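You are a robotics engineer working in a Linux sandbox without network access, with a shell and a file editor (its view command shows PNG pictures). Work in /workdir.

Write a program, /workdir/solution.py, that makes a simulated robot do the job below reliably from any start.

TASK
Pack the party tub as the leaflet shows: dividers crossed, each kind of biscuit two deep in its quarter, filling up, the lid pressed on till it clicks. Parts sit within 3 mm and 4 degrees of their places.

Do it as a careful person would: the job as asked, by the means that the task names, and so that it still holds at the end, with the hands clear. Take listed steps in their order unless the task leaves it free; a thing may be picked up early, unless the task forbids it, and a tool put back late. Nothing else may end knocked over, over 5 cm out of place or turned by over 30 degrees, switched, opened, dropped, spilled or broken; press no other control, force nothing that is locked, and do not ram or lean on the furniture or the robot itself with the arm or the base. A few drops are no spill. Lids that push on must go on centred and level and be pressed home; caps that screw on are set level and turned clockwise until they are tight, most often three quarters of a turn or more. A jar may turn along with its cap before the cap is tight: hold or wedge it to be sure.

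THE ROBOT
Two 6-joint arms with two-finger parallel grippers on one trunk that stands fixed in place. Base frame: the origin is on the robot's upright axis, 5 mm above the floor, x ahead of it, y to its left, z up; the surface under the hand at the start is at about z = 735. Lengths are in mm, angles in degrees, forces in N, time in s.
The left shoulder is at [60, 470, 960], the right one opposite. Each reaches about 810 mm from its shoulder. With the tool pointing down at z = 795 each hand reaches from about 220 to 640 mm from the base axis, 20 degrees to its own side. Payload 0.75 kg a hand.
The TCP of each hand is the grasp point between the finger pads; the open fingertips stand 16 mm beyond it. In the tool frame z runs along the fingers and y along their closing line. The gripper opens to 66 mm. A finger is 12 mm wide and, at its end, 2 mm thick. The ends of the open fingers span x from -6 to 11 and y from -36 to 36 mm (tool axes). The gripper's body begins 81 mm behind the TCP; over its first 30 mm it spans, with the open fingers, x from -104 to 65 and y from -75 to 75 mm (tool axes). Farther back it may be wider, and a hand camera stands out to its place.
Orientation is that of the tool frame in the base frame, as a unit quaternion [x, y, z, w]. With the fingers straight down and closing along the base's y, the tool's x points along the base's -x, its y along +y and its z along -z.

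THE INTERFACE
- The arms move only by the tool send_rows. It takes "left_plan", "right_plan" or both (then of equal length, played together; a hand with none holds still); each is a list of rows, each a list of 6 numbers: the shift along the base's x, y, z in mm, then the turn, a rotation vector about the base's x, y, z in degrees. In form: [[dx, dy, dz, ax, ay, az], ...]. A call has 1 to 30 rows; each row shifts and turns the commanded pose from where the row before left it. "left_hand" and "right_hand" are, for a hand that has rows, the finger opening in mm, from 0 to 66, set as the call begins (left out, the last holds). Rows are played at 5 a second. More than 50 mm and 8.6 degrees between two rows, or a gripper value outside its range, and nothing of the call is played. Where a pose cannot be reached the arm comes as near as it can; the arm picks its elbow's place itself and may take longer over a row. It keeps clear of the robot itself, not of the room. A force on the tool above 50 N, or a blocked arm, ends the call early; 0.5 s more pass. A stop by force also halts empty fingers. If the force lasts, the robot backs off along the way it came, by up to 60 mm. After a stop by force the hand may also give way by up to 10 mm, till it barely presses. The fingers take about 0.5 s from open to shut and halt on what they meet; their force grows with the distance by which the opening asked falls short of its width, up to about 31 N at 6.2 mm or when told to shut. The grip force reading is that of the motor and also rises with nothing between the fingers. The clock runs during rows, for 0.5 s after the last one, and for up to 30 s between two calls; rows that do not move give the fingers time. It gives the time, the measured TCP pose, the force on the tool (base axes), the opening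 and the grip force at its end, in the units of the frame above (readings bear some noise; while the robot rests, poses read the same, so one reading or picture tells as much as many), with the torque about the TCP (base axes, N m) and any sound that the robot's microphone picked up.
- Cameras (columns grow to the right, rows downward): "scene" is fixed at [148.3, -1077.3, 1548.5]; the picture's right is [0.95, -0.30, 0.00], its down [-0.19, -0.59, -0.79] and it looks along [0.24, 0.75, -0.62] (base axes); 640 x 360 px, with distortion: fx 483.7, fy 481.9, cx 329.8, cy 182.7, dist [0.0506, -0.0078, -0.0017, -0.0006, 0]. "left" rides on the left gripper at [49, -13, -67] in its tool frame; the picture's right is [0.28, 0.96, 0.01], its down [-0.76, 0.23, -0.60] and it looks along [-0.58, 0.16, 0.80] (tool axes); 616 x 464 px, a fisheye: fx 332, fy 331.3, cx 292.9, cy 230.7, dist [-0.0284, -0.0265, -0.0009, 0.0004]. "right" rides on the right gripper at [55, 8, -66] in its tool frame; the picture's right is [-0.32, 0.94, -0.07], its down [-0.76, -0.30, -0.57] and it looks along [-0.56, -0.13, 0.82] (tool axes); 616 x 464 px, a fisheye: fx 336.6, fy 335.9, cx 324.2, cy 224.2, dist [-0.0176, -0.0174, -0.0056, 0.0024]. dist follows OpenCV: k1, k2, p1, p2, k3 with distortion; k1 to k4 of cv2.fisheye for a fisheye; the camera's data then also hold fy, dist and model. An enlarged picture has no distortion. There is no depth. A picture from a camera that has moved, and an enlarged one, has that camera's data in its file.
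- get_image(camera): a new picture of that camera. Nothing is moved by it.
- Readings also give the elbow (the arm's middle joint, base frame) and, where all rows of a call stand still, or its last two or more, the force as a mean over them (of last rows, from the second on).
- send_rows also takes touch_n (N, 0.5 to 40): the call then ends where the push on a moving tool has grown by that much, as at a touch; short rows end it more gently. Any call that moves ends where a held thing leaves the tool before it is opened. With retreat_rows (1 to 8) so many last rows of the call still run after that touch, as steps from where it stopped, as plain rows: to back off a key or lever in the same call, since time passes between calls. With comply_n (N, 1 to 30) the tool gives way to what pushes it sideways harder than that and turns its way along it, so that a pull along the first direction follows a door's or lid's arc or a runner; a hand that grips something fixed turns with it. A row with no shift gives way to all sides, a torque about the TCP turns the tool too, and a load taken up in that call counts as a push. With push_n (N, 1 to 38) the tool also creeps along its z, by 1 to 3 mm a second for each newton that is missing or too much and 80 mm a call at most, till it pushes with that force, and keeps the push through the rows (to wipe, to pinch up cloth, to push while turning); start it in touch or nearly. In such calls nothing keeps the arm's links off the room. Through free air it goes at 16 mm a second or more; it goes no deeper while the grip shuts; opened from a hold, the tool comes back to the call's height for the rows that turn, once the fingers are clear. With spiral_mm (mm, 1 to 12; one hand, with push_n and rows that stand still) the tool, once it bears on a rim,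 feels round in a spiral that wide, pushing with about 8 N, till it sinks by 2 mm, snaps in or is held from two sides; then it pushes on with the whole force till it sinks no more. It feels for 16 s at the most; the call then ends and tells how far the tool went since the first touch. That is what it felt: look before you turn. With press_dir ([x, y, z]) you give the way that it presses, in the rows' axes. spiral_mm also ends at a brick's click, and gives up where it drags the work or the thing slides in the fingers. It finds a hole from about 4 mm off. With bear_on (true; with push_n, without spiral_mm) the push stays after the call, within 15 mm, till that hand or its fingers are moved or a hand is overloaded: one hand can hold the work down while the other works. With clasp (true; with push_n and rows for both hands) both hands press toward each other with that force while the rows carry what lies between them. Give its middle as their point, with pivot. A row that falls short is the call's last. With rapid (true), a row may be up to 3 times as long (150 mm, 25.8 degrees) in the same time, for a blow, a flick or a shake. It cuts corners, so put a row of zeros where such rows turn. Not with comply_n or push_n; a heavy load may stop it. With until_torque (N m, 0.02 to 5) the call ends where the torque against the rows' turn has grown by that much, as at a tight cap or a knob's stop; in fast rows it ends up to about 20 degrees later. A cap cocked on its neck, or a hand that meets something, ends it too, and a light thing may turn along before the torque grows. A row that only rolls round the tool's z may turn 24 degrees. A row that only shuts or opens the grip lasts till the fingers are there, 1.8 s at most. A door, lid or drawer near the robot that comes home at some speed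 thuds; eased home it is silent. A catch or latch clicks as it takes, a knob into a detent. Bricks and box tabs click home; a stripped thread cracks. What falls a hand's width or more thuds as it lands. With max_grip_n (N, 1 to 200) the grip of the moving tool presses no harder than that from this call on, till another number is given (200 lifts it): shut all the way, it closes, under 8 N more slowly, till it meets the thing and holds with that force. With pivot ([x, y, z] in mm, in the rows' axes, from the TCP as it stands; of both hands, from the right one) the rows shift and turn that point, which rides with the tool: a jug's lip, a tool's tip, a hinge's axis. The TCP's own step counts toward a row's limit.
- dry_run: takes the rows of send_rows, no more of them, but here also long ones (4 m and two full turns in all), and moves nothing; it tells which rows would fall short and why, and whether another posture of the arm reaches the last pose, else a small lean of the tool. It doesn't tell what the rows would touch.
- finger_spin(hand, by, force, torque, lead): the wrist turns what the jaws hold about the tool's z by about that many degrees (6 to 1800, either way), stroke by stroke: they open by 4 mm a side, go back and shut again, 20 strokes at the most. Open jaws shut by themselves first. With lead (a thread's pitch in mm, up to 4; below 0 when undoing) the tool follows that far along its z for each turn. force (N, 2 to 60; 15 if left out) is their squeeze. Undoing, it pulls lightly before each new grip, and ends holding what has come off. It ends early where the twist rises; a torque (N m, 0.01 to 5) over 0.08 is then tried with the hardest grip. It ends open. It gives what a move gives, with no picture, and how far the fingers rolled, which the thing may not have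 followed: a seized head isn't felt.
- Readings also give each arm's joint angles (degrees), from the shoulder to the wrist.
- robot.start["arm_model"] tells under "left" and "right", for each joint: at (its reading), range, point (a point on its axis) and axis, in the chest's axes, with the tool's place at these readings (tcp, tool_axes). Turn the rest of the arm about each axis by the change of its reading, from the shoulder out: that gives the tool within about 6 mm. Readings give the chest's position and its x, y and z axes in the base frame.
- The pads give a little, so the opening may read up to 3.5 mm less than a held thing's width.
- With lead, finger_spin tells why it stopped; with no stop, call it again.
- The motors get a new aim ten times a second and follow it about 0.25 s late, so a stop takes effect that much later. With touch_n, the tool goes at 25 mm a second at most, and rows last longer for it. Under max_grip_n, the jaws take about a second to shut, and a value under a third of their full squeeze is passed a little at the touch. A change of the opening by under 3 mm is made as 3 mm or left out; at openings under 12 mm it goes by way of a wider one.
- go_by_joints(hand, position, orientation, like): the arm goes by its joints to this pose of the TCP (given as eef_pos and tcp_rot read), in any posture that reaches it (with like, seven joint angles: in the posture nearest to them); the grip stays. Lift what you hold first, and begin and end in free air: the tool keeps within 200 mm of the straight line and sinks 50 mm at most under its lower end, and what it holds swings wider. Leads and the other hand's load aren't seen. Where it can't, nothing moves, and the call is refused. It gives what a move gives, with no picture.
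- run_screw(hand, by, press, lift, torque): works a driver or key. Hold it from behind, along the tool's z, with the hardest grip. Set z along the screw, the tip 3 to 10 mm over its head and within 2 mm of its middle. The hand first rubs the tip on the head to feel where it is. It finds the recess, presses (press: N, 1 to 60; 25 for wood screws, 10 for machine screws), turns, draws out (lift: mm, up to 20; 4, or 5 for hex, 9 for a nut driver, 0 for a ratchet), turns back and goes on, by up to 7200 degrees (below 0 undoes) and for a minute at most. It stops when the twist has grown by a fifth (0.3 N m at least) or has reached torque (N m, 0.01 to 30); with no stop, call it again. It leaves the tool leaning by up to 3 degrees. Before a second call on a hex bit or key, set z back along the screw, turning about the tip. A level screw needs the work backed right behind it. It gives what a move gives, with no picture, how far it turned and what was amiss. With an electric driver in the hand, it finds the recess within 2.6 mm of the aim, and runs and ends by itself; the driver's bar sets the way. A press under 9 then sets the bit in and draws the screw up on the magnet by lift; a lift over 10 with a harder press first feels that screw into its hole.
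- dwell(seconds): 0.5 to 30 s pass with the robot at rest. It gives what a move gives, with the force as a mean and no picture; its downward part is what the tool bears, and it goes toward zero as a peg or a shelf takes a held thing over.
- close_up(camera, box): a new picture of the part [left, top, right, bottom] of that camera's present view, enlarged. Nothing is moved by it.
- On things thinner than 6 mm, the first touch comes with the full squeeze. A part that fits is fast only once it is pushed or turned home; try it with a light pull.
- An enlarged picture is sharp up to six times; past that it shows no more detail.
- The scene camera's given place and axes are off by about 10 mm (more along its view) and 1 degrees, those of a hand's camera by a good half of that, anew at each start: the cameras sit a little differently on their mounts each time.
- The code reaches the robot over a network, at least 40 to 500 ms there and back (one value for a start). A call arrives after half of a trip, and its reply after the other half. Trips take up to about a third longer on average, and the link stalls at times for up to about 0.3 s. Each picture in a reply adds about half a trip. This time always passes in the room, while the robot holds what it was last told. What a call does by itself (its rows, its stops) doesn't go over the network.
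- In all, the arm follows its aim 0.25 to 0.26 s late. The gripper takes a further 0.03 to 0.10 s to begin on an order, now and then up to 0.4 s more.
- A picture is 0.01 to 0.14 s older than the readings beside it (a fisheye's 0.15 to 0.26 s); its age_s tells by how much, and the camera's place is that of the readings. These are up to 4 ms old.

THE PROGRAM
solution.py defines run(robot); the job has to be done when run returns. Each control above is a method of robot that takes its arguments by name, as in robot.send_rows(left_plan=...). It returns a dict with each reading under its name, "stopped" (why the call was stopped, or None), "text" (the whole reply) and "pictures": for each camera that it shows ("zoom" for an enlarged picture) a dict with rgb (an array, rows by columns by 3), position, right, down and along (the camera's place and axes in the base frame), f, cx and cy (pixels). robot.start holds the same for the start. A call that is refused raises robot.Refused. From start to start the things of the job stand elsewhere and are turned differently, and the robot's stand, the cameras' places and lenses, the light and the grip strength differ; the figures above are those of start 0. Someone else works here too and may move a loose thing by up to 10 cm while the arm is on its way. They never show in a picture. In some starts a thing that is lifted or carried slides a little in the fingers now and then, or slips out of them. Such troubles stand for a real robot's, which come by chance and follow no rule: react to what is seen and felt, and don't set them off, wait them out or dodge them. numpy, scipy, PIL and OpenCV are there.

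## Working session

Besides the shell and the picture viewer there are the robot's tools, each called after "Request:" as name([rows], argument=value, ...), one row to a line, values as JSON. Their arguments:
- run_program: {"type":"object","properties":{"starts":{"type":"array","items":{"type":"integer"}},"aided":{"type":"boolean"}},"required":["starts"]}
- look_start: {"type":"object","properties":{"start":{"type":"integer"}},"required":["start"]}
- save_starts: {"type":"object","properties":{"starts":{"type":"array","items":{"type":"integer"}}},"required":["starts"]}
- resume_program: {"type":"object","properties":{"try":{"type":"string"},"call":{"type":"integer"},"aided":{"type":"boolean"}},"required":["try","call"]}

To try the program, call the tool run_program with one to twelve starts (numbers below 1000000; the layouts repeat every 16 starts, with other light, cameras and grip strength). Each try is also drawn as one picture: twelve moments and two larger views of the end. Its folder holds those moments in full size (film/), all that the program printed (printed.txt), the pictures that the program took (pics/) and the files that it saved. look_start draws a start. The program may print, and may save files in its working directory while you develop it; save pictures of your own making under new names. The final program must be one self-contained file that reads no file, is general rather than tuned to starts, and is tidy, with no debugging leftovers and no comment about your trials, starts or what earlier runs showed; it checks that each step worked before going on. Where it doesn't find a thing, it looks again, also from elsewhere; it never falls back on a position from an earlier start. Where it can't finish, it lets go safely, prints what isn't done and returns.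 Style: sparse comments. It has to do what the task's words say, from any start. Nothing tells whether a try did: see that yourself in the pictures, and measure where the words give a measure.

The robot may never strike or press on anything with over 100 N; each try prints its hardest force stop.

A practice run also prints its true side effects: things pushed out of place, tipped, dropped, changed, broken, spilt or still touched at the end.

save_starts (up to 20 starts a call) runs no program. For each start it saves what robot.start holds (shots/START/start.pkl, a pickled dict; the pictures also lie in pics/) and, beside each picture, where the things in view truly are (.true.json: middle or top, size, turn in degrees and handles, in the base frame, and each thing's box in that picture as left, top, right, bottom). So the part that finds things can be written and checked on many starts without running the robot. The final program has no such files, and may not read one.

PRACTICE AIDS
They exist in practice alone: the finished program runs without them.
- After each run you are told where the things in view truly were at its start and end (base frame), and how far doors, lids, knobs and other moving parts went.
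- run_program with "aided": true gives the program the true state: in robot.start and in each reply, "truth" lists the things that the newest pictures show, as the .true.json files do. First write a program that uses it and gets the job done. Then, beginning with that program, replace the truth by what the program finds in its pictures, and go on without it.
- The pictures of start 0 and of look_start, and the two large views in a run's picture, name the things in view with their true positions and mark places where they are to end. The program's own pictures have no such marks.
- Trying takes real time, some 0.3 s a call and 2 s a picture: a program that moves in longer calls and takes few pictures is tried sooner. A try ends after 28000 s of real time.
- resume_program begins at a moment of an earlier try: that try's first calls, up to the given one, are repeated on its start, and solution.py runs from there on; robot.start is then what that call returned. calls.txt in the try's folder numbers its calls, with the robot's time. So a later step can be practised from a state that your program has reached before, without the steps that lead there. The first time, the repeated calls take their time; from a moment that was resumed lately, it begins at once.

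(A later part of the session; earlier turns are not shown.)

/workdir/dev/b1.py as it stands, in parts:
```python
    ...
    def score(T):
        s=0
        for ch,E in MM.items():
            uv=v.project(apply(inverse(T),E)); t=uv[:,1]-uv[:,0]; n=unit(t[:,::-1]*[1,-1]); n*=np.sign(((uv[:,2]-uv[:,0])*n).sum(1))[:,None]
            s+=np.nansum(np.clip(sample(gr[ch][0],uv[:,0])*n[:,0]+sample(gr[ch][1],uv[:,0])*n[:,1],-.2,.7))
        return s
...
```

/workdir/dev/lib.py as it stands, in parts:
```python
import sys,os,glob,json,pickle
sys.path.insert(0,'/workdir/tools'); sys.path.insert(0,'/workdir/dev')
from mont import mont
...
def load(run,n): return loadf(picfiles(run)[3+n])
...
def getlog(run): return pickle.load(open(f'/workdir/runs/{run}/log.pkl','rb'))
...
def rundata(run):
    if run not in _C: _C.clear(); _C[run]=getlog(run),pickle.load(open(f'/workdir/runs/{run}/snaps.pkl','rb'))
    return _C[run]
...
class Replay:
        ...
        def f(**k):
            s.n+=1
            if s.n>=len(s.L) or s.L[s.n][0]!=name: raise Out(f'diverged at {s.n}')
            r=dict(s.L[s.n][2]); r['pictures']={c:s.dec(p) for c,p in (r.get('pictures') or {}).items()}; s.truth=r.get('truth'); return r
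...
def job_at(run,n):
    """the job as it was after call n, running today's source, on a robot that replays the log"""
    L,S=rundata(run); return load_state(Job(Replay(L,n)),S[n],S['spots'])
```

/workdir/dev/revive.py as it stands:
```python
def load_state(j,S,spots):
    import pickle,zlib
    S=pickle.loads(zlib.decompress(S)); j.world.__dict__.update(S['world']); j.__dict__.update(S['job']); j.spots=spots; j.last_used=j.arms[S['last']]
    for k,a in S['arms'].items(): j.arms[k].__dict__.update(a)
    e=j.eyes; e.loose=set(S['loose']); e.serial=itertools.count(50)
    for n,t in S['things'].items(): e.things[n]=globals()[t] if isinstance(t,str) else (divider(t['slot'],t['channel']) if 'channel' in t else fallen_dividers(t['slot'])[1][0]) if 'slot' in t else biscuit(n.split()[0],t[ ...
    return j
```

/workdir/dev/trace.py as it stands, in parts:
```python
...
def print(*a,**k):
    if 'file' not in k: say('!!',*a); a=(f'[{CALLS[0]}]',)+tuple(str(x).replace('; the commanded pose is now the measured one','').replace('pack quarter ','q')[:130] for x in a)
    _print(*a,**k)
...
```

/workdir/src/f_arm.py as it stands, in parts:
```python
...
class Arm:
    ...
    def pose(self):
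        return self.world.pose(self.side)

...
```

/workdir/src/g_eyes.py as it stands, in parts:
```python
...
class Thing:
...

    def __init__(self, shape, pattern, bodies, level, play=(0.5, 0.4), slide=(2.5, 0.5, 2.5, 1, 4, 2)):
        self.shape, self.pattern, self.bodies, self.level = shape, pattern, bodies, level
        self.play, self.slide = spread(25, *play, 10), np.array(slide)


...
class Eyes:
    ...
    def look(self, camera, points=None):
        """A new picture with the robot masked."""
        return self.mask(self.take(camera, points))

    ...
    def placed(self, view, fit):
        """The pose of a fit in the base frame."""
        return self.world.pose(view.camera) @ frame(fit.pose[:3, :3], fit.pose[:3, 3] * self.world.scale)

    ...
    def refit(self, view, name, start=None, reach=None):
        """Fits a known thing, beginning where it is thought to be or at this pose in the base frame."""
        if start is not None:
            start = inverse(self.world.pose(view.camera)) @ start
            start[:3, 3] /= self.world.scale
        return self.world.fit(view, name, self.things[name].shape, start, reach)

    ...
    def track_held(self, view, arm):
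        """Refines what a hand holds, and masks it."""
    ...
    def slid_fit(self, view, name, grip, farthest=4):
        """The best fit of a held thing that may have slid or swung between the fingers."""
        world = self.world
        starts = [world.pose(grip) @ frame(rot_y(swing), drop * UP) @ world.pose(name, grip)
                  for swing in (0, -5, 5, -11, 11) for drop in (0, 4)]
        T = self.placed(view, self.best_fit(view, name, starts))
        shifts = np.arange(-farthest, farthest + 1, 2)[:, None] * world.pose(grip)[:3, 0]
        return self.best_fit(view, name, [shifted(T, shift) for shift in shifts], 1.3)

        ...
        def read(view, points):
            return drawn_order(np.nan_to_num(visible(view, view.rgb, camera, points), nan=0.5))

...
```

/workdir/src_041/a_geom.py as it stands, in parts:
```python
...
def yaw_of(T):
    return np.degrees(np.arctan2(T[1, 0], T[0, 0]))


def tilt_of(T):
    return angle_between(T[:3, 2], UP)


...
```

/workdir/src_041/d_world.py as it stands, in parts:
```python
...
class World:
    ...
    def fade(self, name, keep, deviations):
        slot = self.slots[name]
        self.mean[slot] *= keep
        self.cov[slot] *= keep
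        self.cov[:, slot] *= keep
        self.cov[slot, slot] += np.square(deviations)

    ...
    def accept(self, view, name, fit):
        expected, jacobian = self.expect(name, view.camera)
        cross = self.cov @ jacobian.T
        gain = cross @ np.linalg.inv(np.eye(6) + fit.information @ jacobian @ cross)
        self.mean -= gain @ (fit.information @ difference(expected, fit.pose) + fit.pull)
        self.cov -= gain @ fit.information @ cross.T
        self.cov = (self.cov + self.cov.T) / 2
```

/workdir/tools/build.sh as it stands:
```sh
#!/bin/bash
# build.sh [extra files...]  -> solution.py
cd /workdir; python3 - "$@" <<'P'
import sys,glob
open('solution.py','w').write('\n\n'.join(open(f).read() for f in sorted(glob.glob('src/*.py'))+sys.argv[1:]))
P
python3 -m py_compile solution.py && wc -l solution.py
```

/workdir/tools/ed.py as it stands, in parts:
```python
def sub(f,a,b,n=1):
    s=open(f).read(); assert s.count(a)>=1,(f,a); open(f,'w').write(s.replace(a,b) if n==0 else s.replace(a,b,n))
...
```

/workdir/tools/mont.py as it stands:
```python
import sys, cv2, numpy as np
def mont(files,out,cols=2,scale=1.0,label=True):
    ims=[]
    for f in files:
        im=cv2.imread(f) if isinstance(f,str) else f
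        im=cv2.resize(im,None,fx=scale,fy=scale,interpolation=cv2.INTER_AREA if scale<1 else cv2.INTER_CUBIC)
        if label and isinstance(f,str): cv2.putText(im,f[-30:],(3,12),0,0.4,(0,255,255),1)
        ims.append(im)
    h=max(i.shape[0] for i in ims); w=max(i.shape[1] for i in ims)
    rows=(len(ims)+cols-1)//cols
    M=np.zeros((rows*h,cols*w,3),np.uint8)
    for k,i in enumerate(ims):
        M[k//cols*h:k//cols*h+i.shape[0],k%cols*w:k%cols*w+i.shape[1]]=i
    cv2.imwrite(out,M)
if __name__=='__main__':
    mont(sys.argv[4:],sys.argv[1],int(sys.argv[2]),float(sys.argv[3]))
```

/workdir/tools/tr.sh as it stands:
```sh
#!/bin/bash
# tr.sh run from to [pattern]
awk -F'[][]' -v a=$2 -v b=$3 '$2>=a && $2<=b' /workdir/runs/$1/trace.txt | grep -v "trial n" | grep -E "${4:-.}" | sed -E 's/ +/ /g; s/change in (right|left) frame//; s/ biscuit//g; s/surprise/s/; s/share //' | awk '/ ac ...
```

Request:
resume_program(try="046_start108", call=111, aided=true)

```text
start 108: the program ran to its end; ended at 356 s after 73 calls; force stops 0; side effects: none; picture: runs/048_start108/film.png
truly, at the start (base frame, mm): party tub middle [360.0, -156.0, 758.0], turned -89.0 degrees; tub divider middle [311.0, -524.0, 760.0], turned 169.0 degrees; tub divider middle [300.0, -581.0, 760.0], turned 169.0 degrees; chocolate biscuit middle [341.0, 194.0, 744.0], turned 145.0 degrees; chocolate biscuit middle [344.0, 134.0, 744.0], turned 177.0 degrees; pandan biscuit middle [404.0, 207.0, 744.0], turned -132.0 degrees; pandan biscuit middle [422.0, 56.0, 744.0], turned 56.0 degrees; strawberry biscuit middle [338.0, 75.0, 744.0], turned -72.0 degrees; strawberry biscuit middle [330.0, 9.0, 744.0], turned -158.0 degrees; butter biscuit middle [412.0, 120.0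, 744.0], turned 60.0 degrees; butter biscuit middle [418.0, -15.0, 744.0], turned -55.0 degrees; tub lid middle [336.0, -399.0, 759.0], turned 87.0 degrees; biscuit tray middle [376.0, 99.0, 738.0], turned -93.0 degrees; lower bearing block middle [504.0, 265.0, 743.0], turned -71.0 degrees; lower bearing block middle [473.0, 314.0, 743.0], turned -60.0 degrees; middle bearing block middle [568.0, 205.0, 754.0], turned -100.0 degrees
truly, at the end (base frame, mm): party tub middle [358.0, -156.0, 758.0], turned -90.0 degrees; tub divider middle [358.0, -156.0, 756.0], turned -90.0 degrees; tub divider middle [358.0, -156.0, 756.0], turned 0.0 degrees; chocolate biscuit middle [341.0, 194.0, 744.0], turned 145.0 degrees; chocolate biscuit middle [344.0, 134.0, 744.0], turned 177.0 degrees; pandan biscuit middle [404.0, 207.0, 744.0], turned -132.0 degrees; pandan biscuit middle [422.0, 56.0, 744.0], turned 56.0 degrees; strawberry biscuit middle [338.0, 75.0, 744.0], turned -72.0 degrees; strawberry biscuit middle [330.0, 9.0, 744.0], turned -158.0 degrees; butter biscuit middle [412.0, 120.0, 744.0], turned 60.0 degrees; butter biscuit middle [418.0, -15.0, 744.0], turned -55.0 degrees; tub lid middle [336.0, -400.0, 759.0], turned 87.0 degrees; lid board middle [325.0, -453.0, 744.0], turned -101.0 degrees; lower bearing block middle [473.0, 314.0, 743.0], turned -60.0 degrees; lower bearing block middle [504.0, 265.0, 743.0], turned -71.0 degrees; upper bearing block middle [629.0, 364.0, 753.0], turned -54.0 degrees
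[15] the upper divider is out of reach
```

```bash
cd /workdir && cp -r src src_049 && tools/build.sh dev/trace.py
```

```text
2609 solution.py
```

Request:
run_program(starts=[120,121,122,123,124,125,126,127,128,129], aided=true)

```text
start 120: the program ran to its end; ended at 843 s after 554 calls; force stops 0; side effects: none; picture: runs/049_start120/film.png
truly, at the start (base frame, mm): party tub middle [472.0, -197.0, 766.0], turned -73.0 degrees; tub divider middle [499.0, -559.0, 767.0], turned 158.0 degrees; tub divider middle [494.0, -627.0, 767.0], turned -178.0 degrees; pandan biscuit middle [355.0, -45.0, 752.0], turned -145.0 degrees; pandan biscuit middle [404.0, 99.0, 752.0], turned -150.0 degrees; chocolate biscuit middle [329.0, 151.0, 752.0], turned -147.0 degrees; chocolate biscuit middle [415.0, 190.0, 752.0], turned 60.0 degrees; strawberry biscuit middle [339.0, 88.0, 752.0], turned 22.0 degrees; strawberry biscuit middle [335.0, 17.0, 752.0], turned 159.0 degrees; butter biscuit middle [425.0, 45.0, 752.0], turned -148.0 degrees; butter biscuit middle [421.0, -45.0, 752.0], turned 81.0 degrees; tub lid middle [477.0, -420.0, 766.0], turned 97.0 degrees; biscuit tray middle [387.0, 68.0, 746.0], turned -86.0 degrees; lower bearing block middle [515.0, 206.0, 750.0], turned -60.0 degrees; lower bearing block middle [496.0, 262.0, 750.0], turned -95.0 degrees; middle bearing block middle [580.0, 178.0, 762.0], turned -49.0 degrees
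truly, at the end (base frame, mm): party tub middle [473.0, -198.0, 766.0], turned -73.0 degrees; tub divider middle [473.0, -198.0, 763.0], turned -73.0 degrees; tub divider middle [473.0, -198.0, 763.0], turned -163.0 degrees; pandan biscuit middle [502.0, -146.0, 752.0], turned -175.0 degrees; pandan biscuit middle [502.0, -147.0, 764.0], turned 120.0 degrees; chocolate biscuit middle [524.0, -224.0, 764.0], turned 13.0 degrees; strawberry biscuit middle [446.0, -249.0, 764.0], turned -9.0 degrees; strawberry biscuit middle [444.0, -250.0, 752.0], turned 159.0 degrees; butter biscuit middle [422.0, -170.0, 764.0], turned 136.0 degrees; butter biscuit middle [420.0, -171.0, 752.0], turned -10.0 degrees; tub lid middle [473.0, -198.0, 800.0], turned 107.0 degrees; lid board middle [487.0, -480.0, 752.0], turned -85.0 degrees; handwheel roller middle [479.0, 667.0, 777.0], turned -70.0 degrees; lower bearing block middle [496.0, 262.0, 750.0], turned -95.0 degrees; roller rest middle [515.0, 697.0, 761.0], turned -70.0 degrees; plain roller middle [561.0, 707.0, 777.0], turned -70.0 degrees
[515] press the lid on: the lid has shifted in the fingers
[517] press the lid on: the lid has shifted in the fingers

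start 121: the program ran to its end; ended at 781 s after 481 calls; force stops 0; side effects: none; picture: runs/049_start121/film.png
truly, at the start (base frame, mm): party tub middle [402.0, -206.0, 764.0], turned -97.0 degrees; tub divider middle [371.0, -567.0, 766.0], turned 152.0 degrees; tub divider middle [324.0, -623.0, 766.0], turned 147.0 degrees; pandan biscuit middle [329.0, 52.0, 751.0], turned 169.0 degrees; pandan biscuit middle [407.0, 26.0, 751.0], turned -172.0 degrees; chocolate biscuit middle [412.0, 161.0, 751.0], turned -118.0 degrees; chocolate biscuit middle [391.0, 99.0, 751.0], turned -76.0 degrees; strawberry biscuit middle [315.0, -16.0, 751.0], turned -77.0 degrees; strawberry biscuit middle [390.0, -29.0, 751.0], turned -101.0 degrees; butter biscuit middle [351.0, 171.0, 751.0], turned -87.0 degrees; butter biscuit middle [338.0, 115.0, 751.0], turned 59.0 degrees; tub lid middle [405.0, -463.0, 765.0], turned -25.0 degrees; biscuit tray middle [364.0, 70.0, 746.0], turned -97.0 degrees
truly, at the end (base frame, mm): party tub middle [399.0, -208.0, 764.0], turned -97.0 degrees; tub divider middle [399.0, -208.0, 762.0], turned -97.0 degrees; tub divider middle [398.0, -208.0, 762.0], turned 173.0 degrees; pandan biscuit middle [441.0, -173.0, 751.0], turned -176.0 degrees; pandan biscuit middle [442.0, -175.0, 763.0], turned 68.0 degrees; chocolate biscuit middle [432.0, -252.0, 763.0], turned 157.0 degrees; chocolate biscuit middle [433.0, -253.0, 751.0], turned 85.0 degrees; strawberry biscuit middle [355.0, -242.0, 751.0], turned -48.0 degrees; strawberry biscuit middle [356.0, -242.0, 763.0], turned -89.0 degrees; butter biscuit middle [366.0, -164.0, 763.0], turned -96.0 degrees; butter biscuit middle [364.0, -164.0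, 751.0], turned 38.0 degrees; tub lid middle [399.0, -208.0, 797.0], turned -7.0 degrees; lid board middle [404.0, -506.0, 751.0], turned -118.0 degrees; handwheel roller middle [515.0, 632.0, 776.0], turned -41.0 degrees; lower bearing block middle [519.0, 293.0, 750.0], turned -41.0 degrees; roller rest middle [532.0, 674.0, 760.0], turned -41.0 degrees
[215] pack the biscuits: the right arm was stopped: stopped in row 17 (right hand): the held thing left the tool
[337] pack the biscuits: the strawberry biscuit 4 has moved

start 122: the program ran to its end; ended at 831 s after 526 calls; force stops 0; side effects: none; picture: runs/049_start122/film.png
truly, at the start (base frame, mm): party tub middle [405.0, -177.0, 767.0], turned -68.0 degrees; tub divider middle [460.0, -527.0, 768.0], turned -173.0 degrees; tub divider middle [467.0, -584.0, 768.0], turned 165.0 degrees; chocolate biscuit middle [280.0, 111.0, 753.0], turned -124.0 degrees; chocolate biscuit middle [374.0, -3.0, 753.0], turned -167.0 degrees; pandan biscuit middle [266.0, 195.0, 753.0], turned -110.0 degrees; pandan biscuit middle [311.0, -30.0, 753.0], turned -75.0 degrees; strawberry biscuit middle [354.0, 109.0, 753.0], turned 92.0 degrees; strawberry biscuit middle [300.0, 41.0, 753.0], turned 76.0 degrees; butter biscuit middle [346.0, 188.0, 753.0], turned -106.0 degrees; butter biscuit middle [365.0, 51.0, 753.0], turned -74.0 degrees; tub lid middle [426.0, -407.0, 767.0], turned -80.0 degrees; biscuit tray middle [318.0, 83.0, 748.0], turned -82.0 degrees; lower bearing block middle [433.0, 232.0, 751.0], turned -122.0 degrees; middle bearing block middle [518.0, 249.0, 763.0], turned -80.0 degrees; middle bearing block middle [507.0, 315.0, 763.0], turned -39.0 degrees
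truly, at the end (base frame, mm): party tub middle [405.0, -178.0, 767.0], turned -68.0 degrees; tub divider middle [404.0, -177.0, 764.0], turned -68.0 degrees; tub divider middle [405.0, -178.0, 764.0], turned -158.0 degrees; chocolate biscuit middle [428.0, -123.0, 765.0], turned -169.0 degrees; chocolate biscuit middle [427.0, -125.0, 753.0], turned 177.0 degrees; pandan biscuit middle [458.0, -199.0, 765.0], turned -166.0 degrees; strawberry biscuit middle [382.0, -230.0, 765.0], turned 71.0 degrees; butter biscuit middle [352.0, -154.0, 765.0], turned 139.0 degrees; butter biscuit middle [351.0, -155.0, 753.0], turned 90.0 degrees; tub lid middle [405.0, -178.0, 801.0], turned -68.0 degrees; lid board middle [451.0, -455.0, 753.0], turned -83.0 degrees; lower bearing block middle [434.0, 358.0, 751.0], turned -56.0 degrees; upper bearing block middle [530.0, 378.0, 762.0], turned -117.0 degrees; middle bearing block middle [507.0, 315.0, 763.0], turned -39.0 degrees; bridge bar middle [567.0, 553.0, 748.0], turned -84.0 degrees; plain roller middle [376.0, 754.0, 778.0], turned -105.0 degrees
[152] pack the biscuits: the strawberry biscuit 6 has moved

start 123: the program ran to its end; ended at 950 s after 641 calls; force stops 0; side effects: none; picture: runs/049_start123/film.png
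truly, at the start (base frame, mm): party tub middle [352.0, -269.0, 760.0], turned 170.0 degrees; tub divider middle [315.0, -572.0, 762.0], turned 176.0 degrees; tub divider middle [303.0, -637.0, 762.0], turned 175.0 degrees; chocolate biscuit middle [322.0, 148.0, 747.0], turned -97.0 degrees; chocolate biscuit middle [409.0, 38.0, 747.0], turned -176.0 degrees; pandan biscuit middle [422.0, 129.0, 747.0], turned -43.0 degrees; pandan biscuit middle [374.0, -83.0, 747.0], turned 98.0 degrees; strawberry biscuit middle [295.0, -66.0, 747.0], turned -103.0 degrees; strawberry biscuit middle [344.0, 62.0, 747.0], turned 175.0 degrees; butter biscuit middle [327.0, -14.0, 747.0], turned 141.0 degrees; butter biscuit middle [383.0, -9.0, 747.0], turned 35.0 degrees; tub lid middle [326.0, -450.0, 761.0], turned 84.0 degrees; biscuit tray middle [355.0, 31.0, 742.0], turned -102.0 degrees; middle bearing block middle [599.0, 92.0, 757.0], turned -109.0 degrees; lower bearing block middle [537.0, 198.0, 746.0], turned -79.0 degrees; lid board middle [314.0, -516.0, 747.0], turned -95.0 degrees
truly, at the end (base frame, mm): party tub middle [351.0, -270.0, 760.0], turned 170.0 degrees; tub divider middle [351.0, -270.0, 758.0], turned -100.0 degrees; tub divider middle [351.0, -270.0, 758.0], turned 170.0 degrees; chocolate biscuit middle [395.0, -238.0, 759.0], turned -106.0 degrees; chocolate biscuit middle [394.0, -238.0, 747.0], turned -136.0 degrees; pandan biscuit middle [382.0, -315.0, 759.0], turned -127.0 degrees; strawberry biscuit middle [307.0, -300.0, 747.0], turned -89.0 degrees; strawberry biscuit middle [306.0, -299.0, 759.0], turned -53.0 degrees; butter biscuit middle [319.0, -226.0, 747.0], turned -173.0 degrees; butter biscuit middle [320.0, -226.0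, 759.0], turned 111.0 degrees; tub lid middle [351.0, -270.0, 792.0], turned 170.0 degrees; lid board middle [314.0, -516.0, 747.0], turned -95.0 degrees; lower bearing block middle [543.0, 252.0, 746.0], turned -72.0 degrees; lower bearing block middle [537.0, 198.0, 746.0], turned -79.0 degrees
[109] pack the biscuits: the butter biscuit 3 has moved
[461] pack the biscuits: the fingers missed the strawberry biscuit 7

start 124: the program ran to its end; ended at 807 s after 521 calls; force stops 0; side effects: none; picture: runs/049_start124/film.png
truly, at the start (base frame, mm): party tub middle [360.0, -156.0, 758.0], turned -89.0 degrees; tub divider middle [311.0, -524.0, 760.0], turned 169.0 degrees; tub divider middle [300.0, -581.0, 760.0], turned 169.0 degrees; chocolate biscuit middle [341.0, 194.0, 744.0], turned 145.0 degrees; chocolate biscuit middle [344.0, 134.0, 744.0], turned 177.0 degrees; pandan biscuit middle [404.0, 207.0, 744.0], turned -132.0 degrees; pandan biscuit middle [422.0, 56.0, 744.0], turned 56.0 degrees; strawberry biscuit middle [338.0, 75.0, 744.0], turned -72.0 degrees; strawberry biscuit middle [330.0, 9.0, 744.0], turned -158.0 degrees; butter biscuit middle [412.0, 120.0, 744.0], turned 60.0 degrees; butter biscuit middle [418.0, -15.0, 744.0], turned -55.0 degrees; tub lid middle [336.0, -399.0, 759.0], turned 87.0 degrees; biscuit tray middle [376.0, 99.0, 738.0], turned -93.0 degrees; lower bearing block middle [504.0, 265.0, 743.0], turned -71.0 degrees; lower bearing block middle [473.0, 314.0, 743.0], turned -60.0 degrees; middle bearing block middle [568.0, 205.0, 754.0], turned -100.0 degrees
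truly, at the end (base frame, mm): party tub middle [358.0, -157.0, 758.0], turned -90.0 degrees; tub divider middle [358.0, -157.0, 756.0], turned -90.0 degrees; tub divider middle [358.0, -157.0, 756.0], turned -180.0 degrees; chocolate biscuit middle [399.0, -116.0, 757.0], turned 176.0 degrees; chocolate biscuit middle [399.0, -115.0, 744.0], turned -153.0 degrees; pandan biscuit middle [400.0, -197.0, 757.0], turned -178.0 degrees; pandan biscuit middle [400.0, -198.0, 744.0], turned -19.0 degrees; strawberry biscuit middle [316.0, -197.0, 757.0], turned -42.0 degrees; strawberry biscuit middle [316.0, -198.0, 744.0], turned -99.0 degrees; butter biscuit middle [316.0, -115.0, 757.0], turned 89.0 degrees; butter biscuit middle [317.0, -116.0, 744.0], turned 79.0 degrees; tub lid middle [358.0, -157.0, 793.0], turned 90.0 degrees; lid board middle [325.0, -452.0, 744.0], turned -101.0 degrees; lower bearing block middle [473.0, 314.0, 743.0], turned -60.0 degrees; lower bearing block middle [504.0, 265.0, 743.0], turned -71.0 degrees; upper bearing block middle [629.0, 364.0, 753.0], turned -54.0 degrees

start 125: the program ran to its end; ended at 963 s after 631 calls; force stops 0; side effects: none; picture: runs/049_start125/film.png
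truly, at the start (base frame, mm): party tub middle [443.0, -149.0, 758.0], turned -88.0 degrees; tub divider middle [541.0, -462.0, 760.0], turned 157.0 degrees; tub divider middle [513.0, -490.0, 760.0], turned 156.0 degrees; pandan biscuit middle [468.0, 17.0, 746.0], turned -148.0 degrees; pandan biscuit middle [543.0, 207.0, 746.0], turned -123.0 degrees; chocolate biscuit middle [555.0, 148.0, 746.0], turned -120.0 degrees; chocolate biscuit middle [550.0, 80.0, 746.0], turned 59.0 degrees; strawberry biscuit middle [523.0, 21.0, 746.0], turned 37.0 degrees; strawberry biscuit middle [464.0, 213.0, 746.0], turned -19.0 degrees; butter biscuit middle [473.0, 140.0, 746.0], turned 39.0 degrees; butter biscuit middle [455.0, 89.0, 746.0], turned 64.0 degrees; tub lid middle [531.0, -323.0, 759.0], turned 4.0 degrees; biscuit tray middle [509.0, 111.0, 741.0], turned -96.0 degrees; lower bearing block middle [585.0, 321.0, 745.0], turned -87.0 degrees
truly, at the end (base frame, mm): party tub middle [443.0, -151.0, 758.0], turned -88.0 degrees; tub divider middle [443.0, -151.0, 756.0], turned -88.0 degrees; tub divider middle [443.0, -151.0, 756.0], turned -179.0 degrees; pandan biscuit middle [478.0, -113.0, 746.0], turned 168.0 degrees; pandan biscuit middle [479.0, -113.0, 757.0], turned 165.0 degrees; chocolate biscuit middle [480.0, -186.0, 757.0], turned 168.0 degrees; chocolate biscuit middle [480.0, -186.0, 746.0], turned -15.0 degrees; strawberry biscuit middle [409.0, -189.0, 746.0], turned -22.0 degrees; strawberry biscuit middle [409.0, -188.0, 757.0], turned -140.0 degrees; butter biscuit middle [406.0, -116.0, 757.0], turned 25.0 degrees; butter biscuit middle [407.0, -117.0, 746.0], turned 4.0 degrees; tub lid middle [443.0, -151.0, 788.0], turned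 2.0 degrees; lid board middle [566.0, -403.0, 746.0], turned -113.0 degrees; lower bearing block middle [574.0, 398.0, 745.0], turned -80.0 degrees; lower bearing block middle [585.0, 321.0, 745.0], turned -87.0 degrees; middle bearing block middle [660.0, 393.0, 757.0], turned -118.0 degrees

start 126: the program ran to its end; ended at 838 s after 522 calls; force stops 0; side effects: none; picture: runs/049_start126/film.png
truly, at the start (base frame, mm): party tub middle [329.0, -77.0, 754.0], turned -90.0 degrees; tub divider middle [350.0, -408.0, 756.0], turned -174.0 degrees; tub divider middle [355.0, -461.0, 756.0], turned -156.0 degrees; chocolate biscuit middle [364.0, 186.0, 741.0], turned -153.0 degrees; chocolate biscuit middle [385.0, 128.0, 741.0], turned 51.0 degrees; pandan biscuit middle [370.0, 242.0, 741.0], turned 24.0 degrees; pandan biscuit middle [315.0, 109.0, 741.0], turned 38.0 degrees; strawberry biscuit middle [289.0, 312.0, 741.0], turned 10.0 degrees; strawberry biscuit middle [300.0, 175.0, 741.0], turned 46.0 degrees; butter biscuit middle [288.0, 235.0, 741.0], turned 57.0 degrees; butter biscuit middle [357.0, 305.0, 741.0], turned -122.0 degrees; tub lid middle [412.0, -289.0, 755.0], turned -74.0 degrees; biscuit tray middle [325.0, 214.0, 737.0], turned -82.0 degrees; lower bearing block middle [447.0, 327.0, 741.0], turned -91.0 degrees; middle bearing block middle [523.0, 330.0, 754.0], turned -83.0 degrees; middle bearing block middle [507.0, 402.0, 754.0], turned -78.0 degrees
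truly, at the end (base frame, mm): party tub middle [329.0, -77.0, 754.0], turned -90.0 degrees; tub divider middle [329.0, -77.0, 752.0], turned -90.0 degrees; tub divider middle [329.0, -77.0, 752.0], turned -180.0 degrees; chocolate biscuit middle [367.0, -39.0, 741.0], turned -18.0 degrees; chocolate biscuit middle [365.0, -38.0, 753.0], turned 156.0 degrees; pandan biscuit middle [366.0, -114.0, 753.0], turned 9.0 degrees; pandan biscuit middle [367.0, -114.0, 741.0], turned 67.0 degrees; strawberry biscuit middle [291.0, -115.0, 753.0], turned -36.0 degrees; strawberry biscuit middle [291.0, -115.0, 741.0], turned 16.0 degrees; butter biscuit middle [290.0, -40.0, 741.0], turned 12.0 degrees; butter biscuit middle [290.0, -40.0, 753.0], turned 177.0 degrees; tub lid middle [329.0, -77.0, 786.0], turned 0.0 degrees; lid board middle [342.0, -341.0, 741.0], turned -84.0 degrees; lower bearing block middle [459.0, 443.0, 741.0], turned -27.0 degrees; middle bearing block middle [507.0, 402.0, 754.0], turned -78.0 degrees; lower bearing block middle [447.0, 327.0, 741.0], turned -91.0 degrees

start 127: the program ran to its end; ended at 817 s after 501 calls; force stops 0; side effects: none; picture: runs/049_start127/film.png
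truly, at the start (base frame, mm): party tub middle [439.0, -220.0, 759.0], turned -98.0 degrees; tub divider middle [407.0, -584.0, 761.0], turned 176.0 degrees; tub divider middle [396.0, -625.0, 761.0], turned 172.0 degrees; chocolate biscuit middle [345.0, 28.0, 745.0], turned -92.0 degrees; chocolate biscuit middle [308.0, 98.0, 745.0], turned -51.0 degrees; pandan biscuit middle [388.0, 65.0, 745.0], turned -82.0 degrees; pandan biscuit middle [360.0, 135.0, 745.0], turned -164.0 degrees; strawberry biscuit middle [415.0, 2.0, 745.0], turned -84.0 degrees; strawberry biscuit middle [290.0, 162.0, 745.0], turned 84.0 degrees; butter biscuit middle [359.0, -46.0, 745.0], turned -37.0 degrees; butter biscuit middle [366.0, 205.0, 745.0], turned 0.0 degrees; tub lid middle [417.0, -448.0, 760.0], turned 107.0 degrees; biscuit tray middle [353.0, 81.0, 739.0], turned -73.0 degrees; middle bearing block middle [529.0, 190.0, 754.0], turned -27.0 degrees; lower bearing block middle [476.0, 230.0, 743.0], turned -56.0 degrees; middle bearing block middle [483.0, 303.0, 754.0], turned -136.0 degrees
truly, at the end (base frame, mm): party tub middle [439.0, -221.0, 759.0], turned -98.0 degrees; tub divider middle [439.0, -221.0, 756.0], turned -98.0 degrees; tub divider middle [439.0, -221.0, 756.0], turned 172.0 degrees; chocolate biscuit middle [486.0, -187.0, 745.0], turned -167.0 degrees; chocolate biscuit middle [485.0, -186.0, 757.0], turned 98.0 degrees; pandan biscuit middle [472.0, -267.0, 745.0], turned -141.0 degrees; pandan biscuit middle [473.0, -268.0, 757.0], turned 84.0 degrees; strawberry biscuit middle [392.0, -256.0, 745.0], turned 6.0 degrees; strawberry biscuit middle [392.0, -257.0, 757.0], turned 18.0 degrees; butter biscuit middle [404.0, -174.0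, 745.0], turned -22.0 degrees; butter biscuit middle [405.0, -175.0, 757.0], turned -53.0 degrees; tub lid middle [439.0, -221.0, 793.0], turned 172.0 degrees; lid board middle [412.0, -511.0, 745.0], turned -95.0 degrees; handwheel roller middle [370.0, 666.0, 769.0], turned -28.0 degrees; lower bearing block middle [409.0, 321.0, 743.0], turned -94.0 degrees; middle bearing block middle [483.0, 303.0, 754.0], turned -136.0 degrees

start 128: the program ran to its end; ended at 931 s after 549 calls; force stops 0; side effects: none; picture: runs/049_start128/film.png
truly, at the start (base frame, mm): party tub middle [383.0, -60.0, 757.0], turned -98.0 degrees; tub divider middle [327.0, -404.0, 759.0], turned -174.0 degrees; tub divider middle [347.0, -437.0, 759.0], turned -175.0 degrees; pandan biscuit middle [371.0, 67.0, 744.0], turned 18.0 degrees; pandan biscuit middle [302.0, 269.0, 744.0], turned -10.0 degrees; chocolate biscuit middle [391.0, 127.0, 744.0], turned 37.0 degrees; chocolate biscuit middle [325.0, 204.0, 744.0], turned -118.0 degrees; strawberry biscuit middle [306.0, 137.0, 744.0], turned 66.0 degrees; strawberry biscuit middle [378.0, 229.0, 744.0], turned 40.0 degrees; butter biscuit middle [385.0, 294.0, 744.0], turned 77.0 degrees; butter biscuit middle [313.0, 84.0, 744.0], turned -99.0 degrees; tub lid middle [306.0, -270.0, 758.0], turned -165.0 degrees; biscuit tray middle [346.0, 185.0, 739.0], turned -87.0 degrees; lower bearing block middle [355.0, 378.0, 743.0], turned -107.0 degrees; middle bearing block middle [486.0, 349.0, 754.0], turned -96.0 degrees; lower bearing block middle [441.0, 391.0, 743.0], turned -52.0 degrees
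truly, at the end (base frame, mm): party tub middle [384.0, -62.0, 757.0], turned -98.0 degrees; tub divider middle [384.0, -63.0, 755.0], turned -98.0 degrees; tub divider middle [384.0, -62.0, 755.0], turned 172.0 degrees; pandan biscuit middle [426.0, -29.0, 756.0], turned 51.0 degrees; chocolate biscuit middle [415.0, -104.0, 744.0], turned 15.0 degrees; chocolate biscuit middle [415.0, -106.0, 756.0], turned -70.0 degrees; strawberry biscuit middle [342.0, -94.0, 744.0], turned 43.0 degrees; strawberry biscuit middle [342.0, -94.0, 756.0], turned 87.0 degrees; butter biscuit middle [351.0, -20.0, 756.0], turned -57.0 degrees; butter biscuit middle [351.0, -20.0, 744.0], turned 126.0 degrees; tub lid middle [384.0, -62.0, 788.0], turned -98.0 degrees; lower bearing block middle [355.0, 378.0, 743.0], turned -107.0 degrees; lid board middle [319.0, -338.0, 744.0], turned -84.0 degrees; lower bearing block middle [441.0, 391.0, 743.0], turned -52.0 degrees; middle bearing block middle [483.0, 471.0, 754.0], turned -62.0 degrees; middle bearing block middle [486.0, 349.0, 754.0], turned -96.0 degrees
[219] pack the biscuits: the chocolate biscuit 4 has moved

start 129: the program ran to its end; ended at 736 s after 474 calls; force stops 0; side effects: none; picture: runs/049_start129/film.png
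truly, at the start (base frame, mm): party tub middle [401.0, -345.0, 760.0], turned -95.0 degrees; tub divider middle [297.0, -692.0, 761.0], turned 157.0 degrees; tub divider middle [296.0, -741.0, 761.0], turned 157.0 degrees; pandan biscuit middle [369.0, 54.0, 745.0], turned -62.0 degrees; pandan biscuit middle [418.0, -16.0, 745.0], turned 78.0 degrees; chocolate biscuit middle [352.0, -188.0, 745.0], turned -126.0 degrees; chocolate biscuit middle [436.0, -118.0, 745.0], turned 88.0 degrees; strawberry biscuit middle [368.0, -119.0, 745.0], turned 99.0 degrees; strawberry biscuit middle [437.0, 56.0, 745.0], turned 148.0 degrees; butter biscuit middle [348.0, -25.0, 745.0], turned -80.0 degrees; butter biscuit middle [437.0, -181.0, 745.0], turned 164.0 degrees; tub lid middle [319.0, -558.0, 760.0], turned 2.0 degrees; biscuit tray middle [394.0, -69.0, 740.0], turned -90.0 degrees; lower bearing block middle [542.0, 63.0, 745.0], turned -49.0 degrees; lower bearing block middle [561.0, 150.0, 745.0], turned -45.0 degrees; middle bearing block middle [673.0, 38.0, 756.0], turned -101.0 degrees
truly, at the end (base frame, mm): party tub middle [399.0, -346.0, 760.0], turned -95.0 degrees; tub divider middle [399.0, -346.0, 757.0], turned -96.0 degrees; tub divider middle [399.0, -346.0, 757.0], turned 175.0 degrees; pandan biscuit middle [444.0, -309.0, 758.0], turned -151.0 degrees; pandan biscuit middle [444.0, -310.0, 746.0], turned 48.0 degrees; chocolate biscuit middle [434.0, -390.0, 746.0], turned 175.0 degrees; chocolate biscuit middle [436.0, -389.0, 758.0], turned 59.0 degrees; strawberry biscuit middle [355.0, -382.0, 746.0], turned 39.0 degrees; strawberry biscuit middle [355.0, -382.0, 758.0], turned 91.0 degrees; butter biscuit middle [362.0, -302.0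, 758.0], turned -141.0 degrees; butter biscuit middle [361.0, -302.0, 746.0], turned 133.0 degrees; tub lid middle [399.0, -346.0, 794.0], turned -5.0 degrees; lid board middle [325.0, -626.0, 746.0], turned -113.0 degrees; handwheel roller middle [694.0, 496.0, 772.0], turned -107.0 degrees
```

```bash
cd /workdir; python3 tools/score.py $(cd runs; ls -d 049_*) 2>&1 | cut -c1-200
tools/tr.sh 049_start120 505 530 | cut -c1-150 | head -70
```

```text
049_start120 div z4 (0.3,1.0) y0 t0; div z4 (0.3,1.0) y0 t179; paBL z4 (1.6,0.6); paBL z17 (0.4,-0.1); chBR z4 (0.5,1.5); chBR z17 (-0.4,1.8); stFR z17 (1.2,1.7); stFR z4 (-1.0,1.3); buFL z17 (0.4,1.3
049_start121 div z4 (-1.0,-0.1) y0 t0; div z4 (-1.0,-0.1) y0 t180; paBL z4 (-1.7,0.7); paBL z16 (-0.6,-0.2); chBR z16 (-1.2,0.5); chBR z4 (-0.0,-0.4); stFR z4 (-1.4,-0.1); stFR z16 (-0.5,1.0); buFL z1
049_start122 div z5 (0.0,0.0) y0 t0; div z5 (0.0,0.0) y0 t180; chBL z17 (0.7,0.6); chBL z5 (-1.0,-0.9); paBR z17 (0.0,0.6); paBR z5 (-1.3,0.1); stFR z17 (-0.3,0.4); stFR z5 (-1.2,0.7); buFL z17 (0.4,0
049_start123 div z4 (0.0,0.0) y0 t0; div z4 (0.0,0.0) y0 t180; chBL z16 (-0.6,0.7); chBL z4 (-0.6,0.7); paBR z16 (-0.1,-0.5); paBR z4 (0.9,-0.3); stFR z4 (0.3,1.2); stFR z16 (-0.9,2.0); buFL z4 (0.2,-
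049_start124 div z4 (0.0,0.0) y0 t0; div z4 (0.0,0.0) y0 t180; chBL z17 (-0.4,0.6); chBL z4 (-0.4,0.6); paBR z17 (0.6,1.4); paBR z4 (0.6,0.4); stFR z17 (-0.6,2.4); stFR z4 (0.4,0.4); buFL z17 (-0.6,0.
049_start125 div z4 (0.0,0.0) y0 t0; div z4 (0.0,0.0) y-1 t180; paBL z4 (-0.1,1.3); paBL z15 (0.9,0.3); chBR z15 (-0.7,0.2); chBR z4 (0.3,0.1); stFR z4 (2.1,-0.4); stFR z15 (1.2,0.7); buFL z15 (0.7,-0
049_start126 div z4 (0.0,0.0) y0 t0; div z4 (0.0,0.0) y0 t180; chBL z4 (-0.2,-0.2); chBL z16 (-2.2,0.8); paBR z16 (-1.2,1.2); paBR z4 (-0.2,1.2); stFR z16 (0.2,0.2); stFR z4 (0.2,0.2); buFL z4 (-0.8,-
049_start127 div z4 (0.0,0.0) y0 t0; div z4 (0.0,0.0) y0 t180; chBL z4 (0.4,-1.2); chBL z17 (-0.7,-0.3); paBR z4 (-2.3,0.4); paBR z17 (-1.2,-0.4); stFR z4 (-0.3,0.2); stFR z17 (-0.2,-0.8); buFL z4 (-0
049_start128 div z4 (0.0,0.0) y0 t0; div z4 (0.0,0.0) y0 t180; paBL z4 (-0.5,-0.1); paBL z15 (-0.7,0.8); chBR z4 (-1.1,0.4); chBR z15 (0.1,-1.4); stFR z4 (0.5,0.1); stFR z15 (0.5,0.1); buFL z15 (-0.8,
049_start129 div z4 (1.0,0.1) y-1 t0; div z4 (1.0,0.1) y0 t180; paBL z17 (0.5,-0.3); paBL z4 (1.6,-1.3); chBR z4 (-1.4,0.4); chBR z17 (-0.4,0.5); stFR z4 (0.4,1.4); stFR z17 (0.4,1.4); buFL z17 (0.4,-

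[506] fit right lid n87/87 1.00 s 1.0 =>  [-0.5 -0.8 -0.9 0.1 0.0 -0.0] k 1.053
[507] go right calls 1 err [ 1.5 0.1 -0.2 0.1 0.1 -0.0] F [2.4, 0.93, 5.55]
[508] fit right lid n65/68 0.96 s 0.7 =>  [-0.3 0.2 0.4 -0.0 -0.0 -0.0] k 1.053
[509] go right calls 1 err [ 0.5 -0.2 -1.2 0.0 0.1 -0.0] F [2.48, 0.55, 4.55]
[510] go right calls 1 err [-0.6 1.0 -0.5 0.0 0.1 -0.1] F [2.83, -0.46, 5.56]
[511] grip 0.0 200 -> 26.2 27.7
[511] close_on lid tips in thing [-0.2 1.3 16.2] pitch 0 depth 17.3 F 27.7
[511] == note_hold right lid
[513] == set_lid
[513] == hover right
[514] go right calls 1 err [ 0.1 0.0 -0.0 -0.1 -0.0 -0.0] F [-13.92, -9.61, -1.36]
[515] fit right lid n46/53 0.87 s 5.1
[515] fit right lid n50/55 0.91 s 6.3
[515] held lid False slide [0.0 0.0 0.0 0.0 0.0 0.0]
[515] !! press the lid on: the lid has shifted in the fingers
[515] == recover
[515] == close_tub
[515] == fetch_lid
[515] == set_lid
[515] == hover right
[516] go right calls 1 err [-0.2 -0.1 0.4 -0.1 0.0 -0.0] F [-1.68, -1.33, -2.79]
[517] fit right lid n46/53 0.87 s 5.1
[517] fit right lid n50/55 0.91 s 7.7
[517] held lid False slide [0.0 0.0 0.0 0.0 0.0 0.0]
[517] !! press the lid on: the lid has shifted in the fingers
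[517] == recover
[517] == put_down right
[519] go right calls 2 err [-0.1 0.2 0.1 0.0 0.0 -0.1] F [6.15, 0.3, -1.82]
[520] == note_loss lid
[521] grip 42.2 -> 42.1 0.1
[522] == close_tub
[522] == fetch_lid
[522] == pack_biscuits
[522] == take_lid
[522] == locate right lid
[524] fit right lid n86/87 0.99 s 0.9 =>  [-0.1 -0.3 13.9 0.0 0.3 -4.2] k 1.053
[525] go right calls 1 err [0.2 0.6 0.0 0.1 0.2 0.1] F [1.81, 1.02, 5.52]
[526] fit right lid n66/68 0.97 s 0.8 =>  [-0.1 -0.5 0.5 0.1 -0.2 -0.0] k 1.053
[527] go right calls 1 err [-0.8 -0.2 -1.0 -0.0 0.1 0.2] F [2.33, 1.23, 5.32]
[528] go right calls 1 err [-0.5 0.1 -0.3 -0.1 -0.0 0.1] F [2.5, 0.16, 5.09]
[529] grip 0.0 200 -> 26.2 27.3
[529] close_on lid tips in thing [-0.4 0.4 16.2] pitch 0 depth 17.3 F 27.3
[529] == note_hold right lid
```

```bash
cd /workdir && cat tools/score.py; ls runs/049_start120 | head -20; cat > /tmp/t.py <<'EOF'
exec(open('/workdir/dev/lib.py').read())
np.set_printoptions(precision=1)
run='049_start120'; L,S=rundata(run)
j=job_at(run,514); w=j.world; e=j.eyes; v=e.look('right')
g='right grip'; b=w.pose('lid',g); w.fade(g,1,[4,4,4,6,6,6]); f=e.refit(v,'lid',reach=8); w.accept(v,'lid',f); print(f.count,f.share,f.surprise,w[g])
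for n in (508,515,517): print(n,[(t['centre'],t['yaw'],t['tilt']) for t in L[n][2]['truth'] if t['name']=='tub lid'])
print(w.pose('lid')[:3,3],yaw_of(w.pose('lid')),tilt_of(w.pose('lid')))
EOF
python3 /tmp/t.py
```

```text
# score.py run... : end state from the newest truth in each aided log, and what was placed when
import sys,pickle,numpy as np
def rz(a): a=np.radians(a); return np.array([[np.cos(a),-np.sin(a)],[np.sin(a),np.cos(a)]])
def state(T):
    tub=[t for t in T if t['name']=='party tub']
    if not tub: return ''
    tub=tub[0]; k=tub['size'][0]/160; yaw=(tub['yaw']+45)%90-45; out=[]
    for t in T:
        p=(np.array(t['centre'][:2])-tub['centre'][:2])@rz(yaw); z=t['foot_top_z'][0]-tub['foot_top_z'][0]
        if abs(p).max()>90 or t is tub: continue
        if t['name'].endswith(' biscuit'): e=p-np.sign(p)*39.4*k; out.append(f"{t['name'][:2]}{'FB'[int(p[0]>0)]}{'RL'[int(p[1]>0)]} z{z:.0f} ({e[0]:.1f},{e[1]:.1f}){'!' if np.hypot(*e)>2.7 else ''}"+(f" tilt{t['tilt']}" if t['tilt']>1 else ''))
        elif 'divider' in t['name'] or 'lid' in t['name']: out.append(f"{t['name'][4:7]} z{z:.0f} ({p[0]:.1f},{p[1]:.1f}) y{(t['yaw']-yaw+45)%90-45:.0f} t{t['tilt']}")
    return '; '.join(out)
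if __name__=='__main__':
    for run in sys.argv[1:]:
        L=pickle.load(open(f'/workdir/runs/{run}/log.pkl','rb'))
        T=[r['truth'] for _,_,r in L if r.get('truth') and r.get('pictures') and any(t['name']=='party tub' for t in r['truth'])]
        print(run,state(T[-1]))
calls.txt
film
film.png
log.pkl
pics
printed.txt
snaps.pkl
solution.py
trace.txt
views.pkl
51 0.9272727272727272 1.2106997563051003 [-0.2  0.1  3.7  0.2 -0.1 -4.3]
508 [([477.0, -420.0, 766.0], 97.0, 0)]
515 [([473.0, -198.0, 855.0], 111.0, 0)]
517 [([473.0, -198.0, 856.0], 111.0, 0)]
[ 467.2 -195.8  836.5] 21.471609993011178 0.20017432050381756
```

```bash
cd /workdir && cat > /tmp/e6.py <<'EOF'
import sys; sys.path.insert(0,'/workdir/tools')
from ed import *
G='/workdir/src/g_eyes.py'
sub(G,'''                  for swing in (0, -5, 5, -11, 11) for drop in (0, 4)]
''','''                  for swing in (0, -5, 5, -11, 11) for drop in (0, 4)]
        starts.append(self.placed(view, self.refit(view, name, reach=8.0)))
''')
sub(G,'slide=(2.5, 0.5, 2.5, 1, 4, 2)','slide=(2.5, 0.5, 2.5, 1, 4, 3)')
EOF
python3 /tmp/e6.py; cat > /tmp/t.py <<'EOF'
exec(open('/workdir/dev/lib.py').read())
np.set_printoptions(precision=1)
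j=job_at('049_start120',514); print(j.eyes.track_held(j.eyes.look('right'),j.right),j.world['right grip'])
for run,n,kind in (('121',337,'straw'),('122',152,'straw'),('123',109,'butter'),('123',461,'straw'),('128',219,'choc')):
    L=getlog('049_start'+run); last=None; out=[]
    for i in range(max(n-60,0),n+12):
        T=[tuple(int(c) for c in t['centre'])+(t['tilt'],) for t in L[i][2].get('truth') or [] if t['name'].startswith(kind) and t['name'].endswith('biscuit')]
        if T and not set(T)<=set(last or []): out.append(f'{i}:{T}'); last=T
    print(run,n,*out[-4:])
EOF
python3 /tmp/t.py; tools/tr.sh 049_start123 436 463 | cut -c1-130 | tail -22
cat > tools/score.py <<'EOF'
# score.py RUNPREFIX : end state from the newest truth in each aided log
import sys,pickle,glob,numpy as np
def rz(a): a=np.radians(a); return np.array([[np.cos(a),-np.sin(a)],[np.sin(a),np.cos(a)]])
for d in sorted(glob.glob(f'/workdir/runs/{sys.argv[1]}*')):
    L=pickle.load(open(d+'/log.pkl','rb')); seen={}
    for T in [r['truth'] for _,_,r in L if r.get('truth') and r.get('pictures') and any(t['name']=='party tub' for t in r['truth'])][-12:]:
        tub=[t for t in T if t['name']=='party tub'][0]; k=tub['size'][0]/160; yaw=(tub['yaw']+45)%90-45
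        for t in T:
            p=(np.array(t['centre'][:2])-tub['centre'][:2])@rz(yaw); z=t['foot_top_z'][0]-tub['foot_top_z'][0]
            if abs(p).max()>90 or t is tub: continue
            if t['name'].endswith(' biscuit') and z<22: seen['FB'[int(p[0]>0)]+'RL'[int(p[1]>0)]+str(int(z>10))]=(np.hypot(*(p-np.sign(p)*39.4*k)),t['tilt'],t['name'][0])
            elif 'divider' in t['name'] or t['name']=='tub lid': seen[t['name'][4:7]+str(int(t['tilt']>90))]=(np.hypot(*p),max(min(t['tilt'],180-t['tilt']),abs((t['yaw']-yaw+45)%90-45)),'')
    w=max(seen,key=lambda n:seen[n][0])
    print(d[-8:],len(seen),''.join(seen[n][2] for n in sorted(seen)),f'worst {w} {seen[w][0]:.1f} ang {max(v[1] for v in seen.values()):.0f}',' '.join(f'{seen[n][0]:.1f}' for n in sorted(seen)),'snap'*any('snap' in str(r.get('heard')) for _,_,r in L[-40:]))
EOF
python3 tools/score.py 049
```

```text
True [-0.1  0.0  3.2  0.1 -0.1 -3.9]
121 337 277:[(355, -242, 751, 0), (390, -29, 751, 0)] 301:[(355, -242, 751, 0), (338, 18, 751, 0)] 305:[(355, -242, 751, 0), (338, 20, 751, 0)] 306:[(355, -242, 751, 0), (338, 22, 751, 0)]
122 152 92:[(354, 109, 753, 0), (300, 41, 753, 0)] 150:[(354, 109, 753, 0), (328, 53, 753, 0)]
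123 109 49:[(327, -14, 747, 0), (383, -9, 747, 0)] 108:[(307, 8, 747, 0), (383, -9, 747, 0)]
123 461 401:[(307, -300, 747, 0), (347, 63, 747, 0)] 403:[(307, -300, 747, 0), (346, 62, 747, 0)] 410:[(307, -300, 747, 0), (346, 63, 747, 0)] 440:[(307, -300, 747, 0), (347, 63, 747, 0)]
128 219 159:[(391, 127, 744, 0), (325, 204, 744, 0)] 218:[(312, 125, 744, 0), (325, 204, 744, 0)]

[440] grip 34.0 200 -> 32.8 0.1
[447] grip 37.9 200 -> 38.0 0.0
[448] grip 36.0 200 -> 35.2 0.0
[454] close_on strawberry 7 tips in thing [ 2.4 3.2 12.7] pitch 7 depth 5.1 F 0.0
[454] == note_hold right strawberry 7
[461] grip 45.8 -> 46.0 0.0
[461] == note_loss strawberry 7
[461] !! pack thes: the fingers missed the strawberry 7
[461] == recover
[462] == pack_biscuits
[462] == find_stray strawberry
start120 11 ppccbbss worst FR1 2.1 ang 1 1.7 0.4 1.6 1.9 1.2 1.4 1.7 2.1 1.0 1.0 1.0 snap
start121 11 ppccbbss worst BL0 1.9 ang 0 1.9 0.6 0.4 1.3 1.6 0.4 1.4 1.2 1.0 1.0 1.0 snap
start122 11 ccppbbss worst FR0 1.4 ang 0 1.3 0.9 1.3 0.6 1.0 0.5 1.4 0.5 0.0 0.0 0.0 snap
start123 11 ccppbbss worst FR1 2.2 ang 0 1.0 1.0 1.0 0.5 0.5 1.3 1.3 2.2 0.0 0.0 0.0 snap
start124 11 ccppbbss worst FR1 2.5 ang 0 0.7 0.7 0.7 1.5 0.7 0.9 0.5 2.5 0.0 0.0 0.0 snap
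start125 11 ppccbbss worst FR0 2.2 ang 1 1.3 0.9 0.3 0.7 2.0 0.7 2.2 1.3 0.0 0.0 0.0 snap
start126 11 ccppbbss worst BL1 2.3 ang 0 0.2 2.3 1.2 1.7 1.4 1.4 0.2 0.2 0.0 0.0 0.0 snap
start127 11 ccppbbss worst BR0 2.3 ang 0 1.2 0.8 2.3 1.2 0.8 1.4 0.3 0.8 0.0 0.0 1.0 snap
start128 11 ppccbbss worst BR1 1.4 ang 0 0.6 1.1 1.2 1.4 1.1 1.1 0.6 0.6 0.0 0.0 0.0 snap
start129 11 ppccbbss worst lid0 2.2 ang 1 2.0 0.6 1.5 0.7 0.7 0.7 1.5 1.5 1.0 1.0 2.2 snap
```

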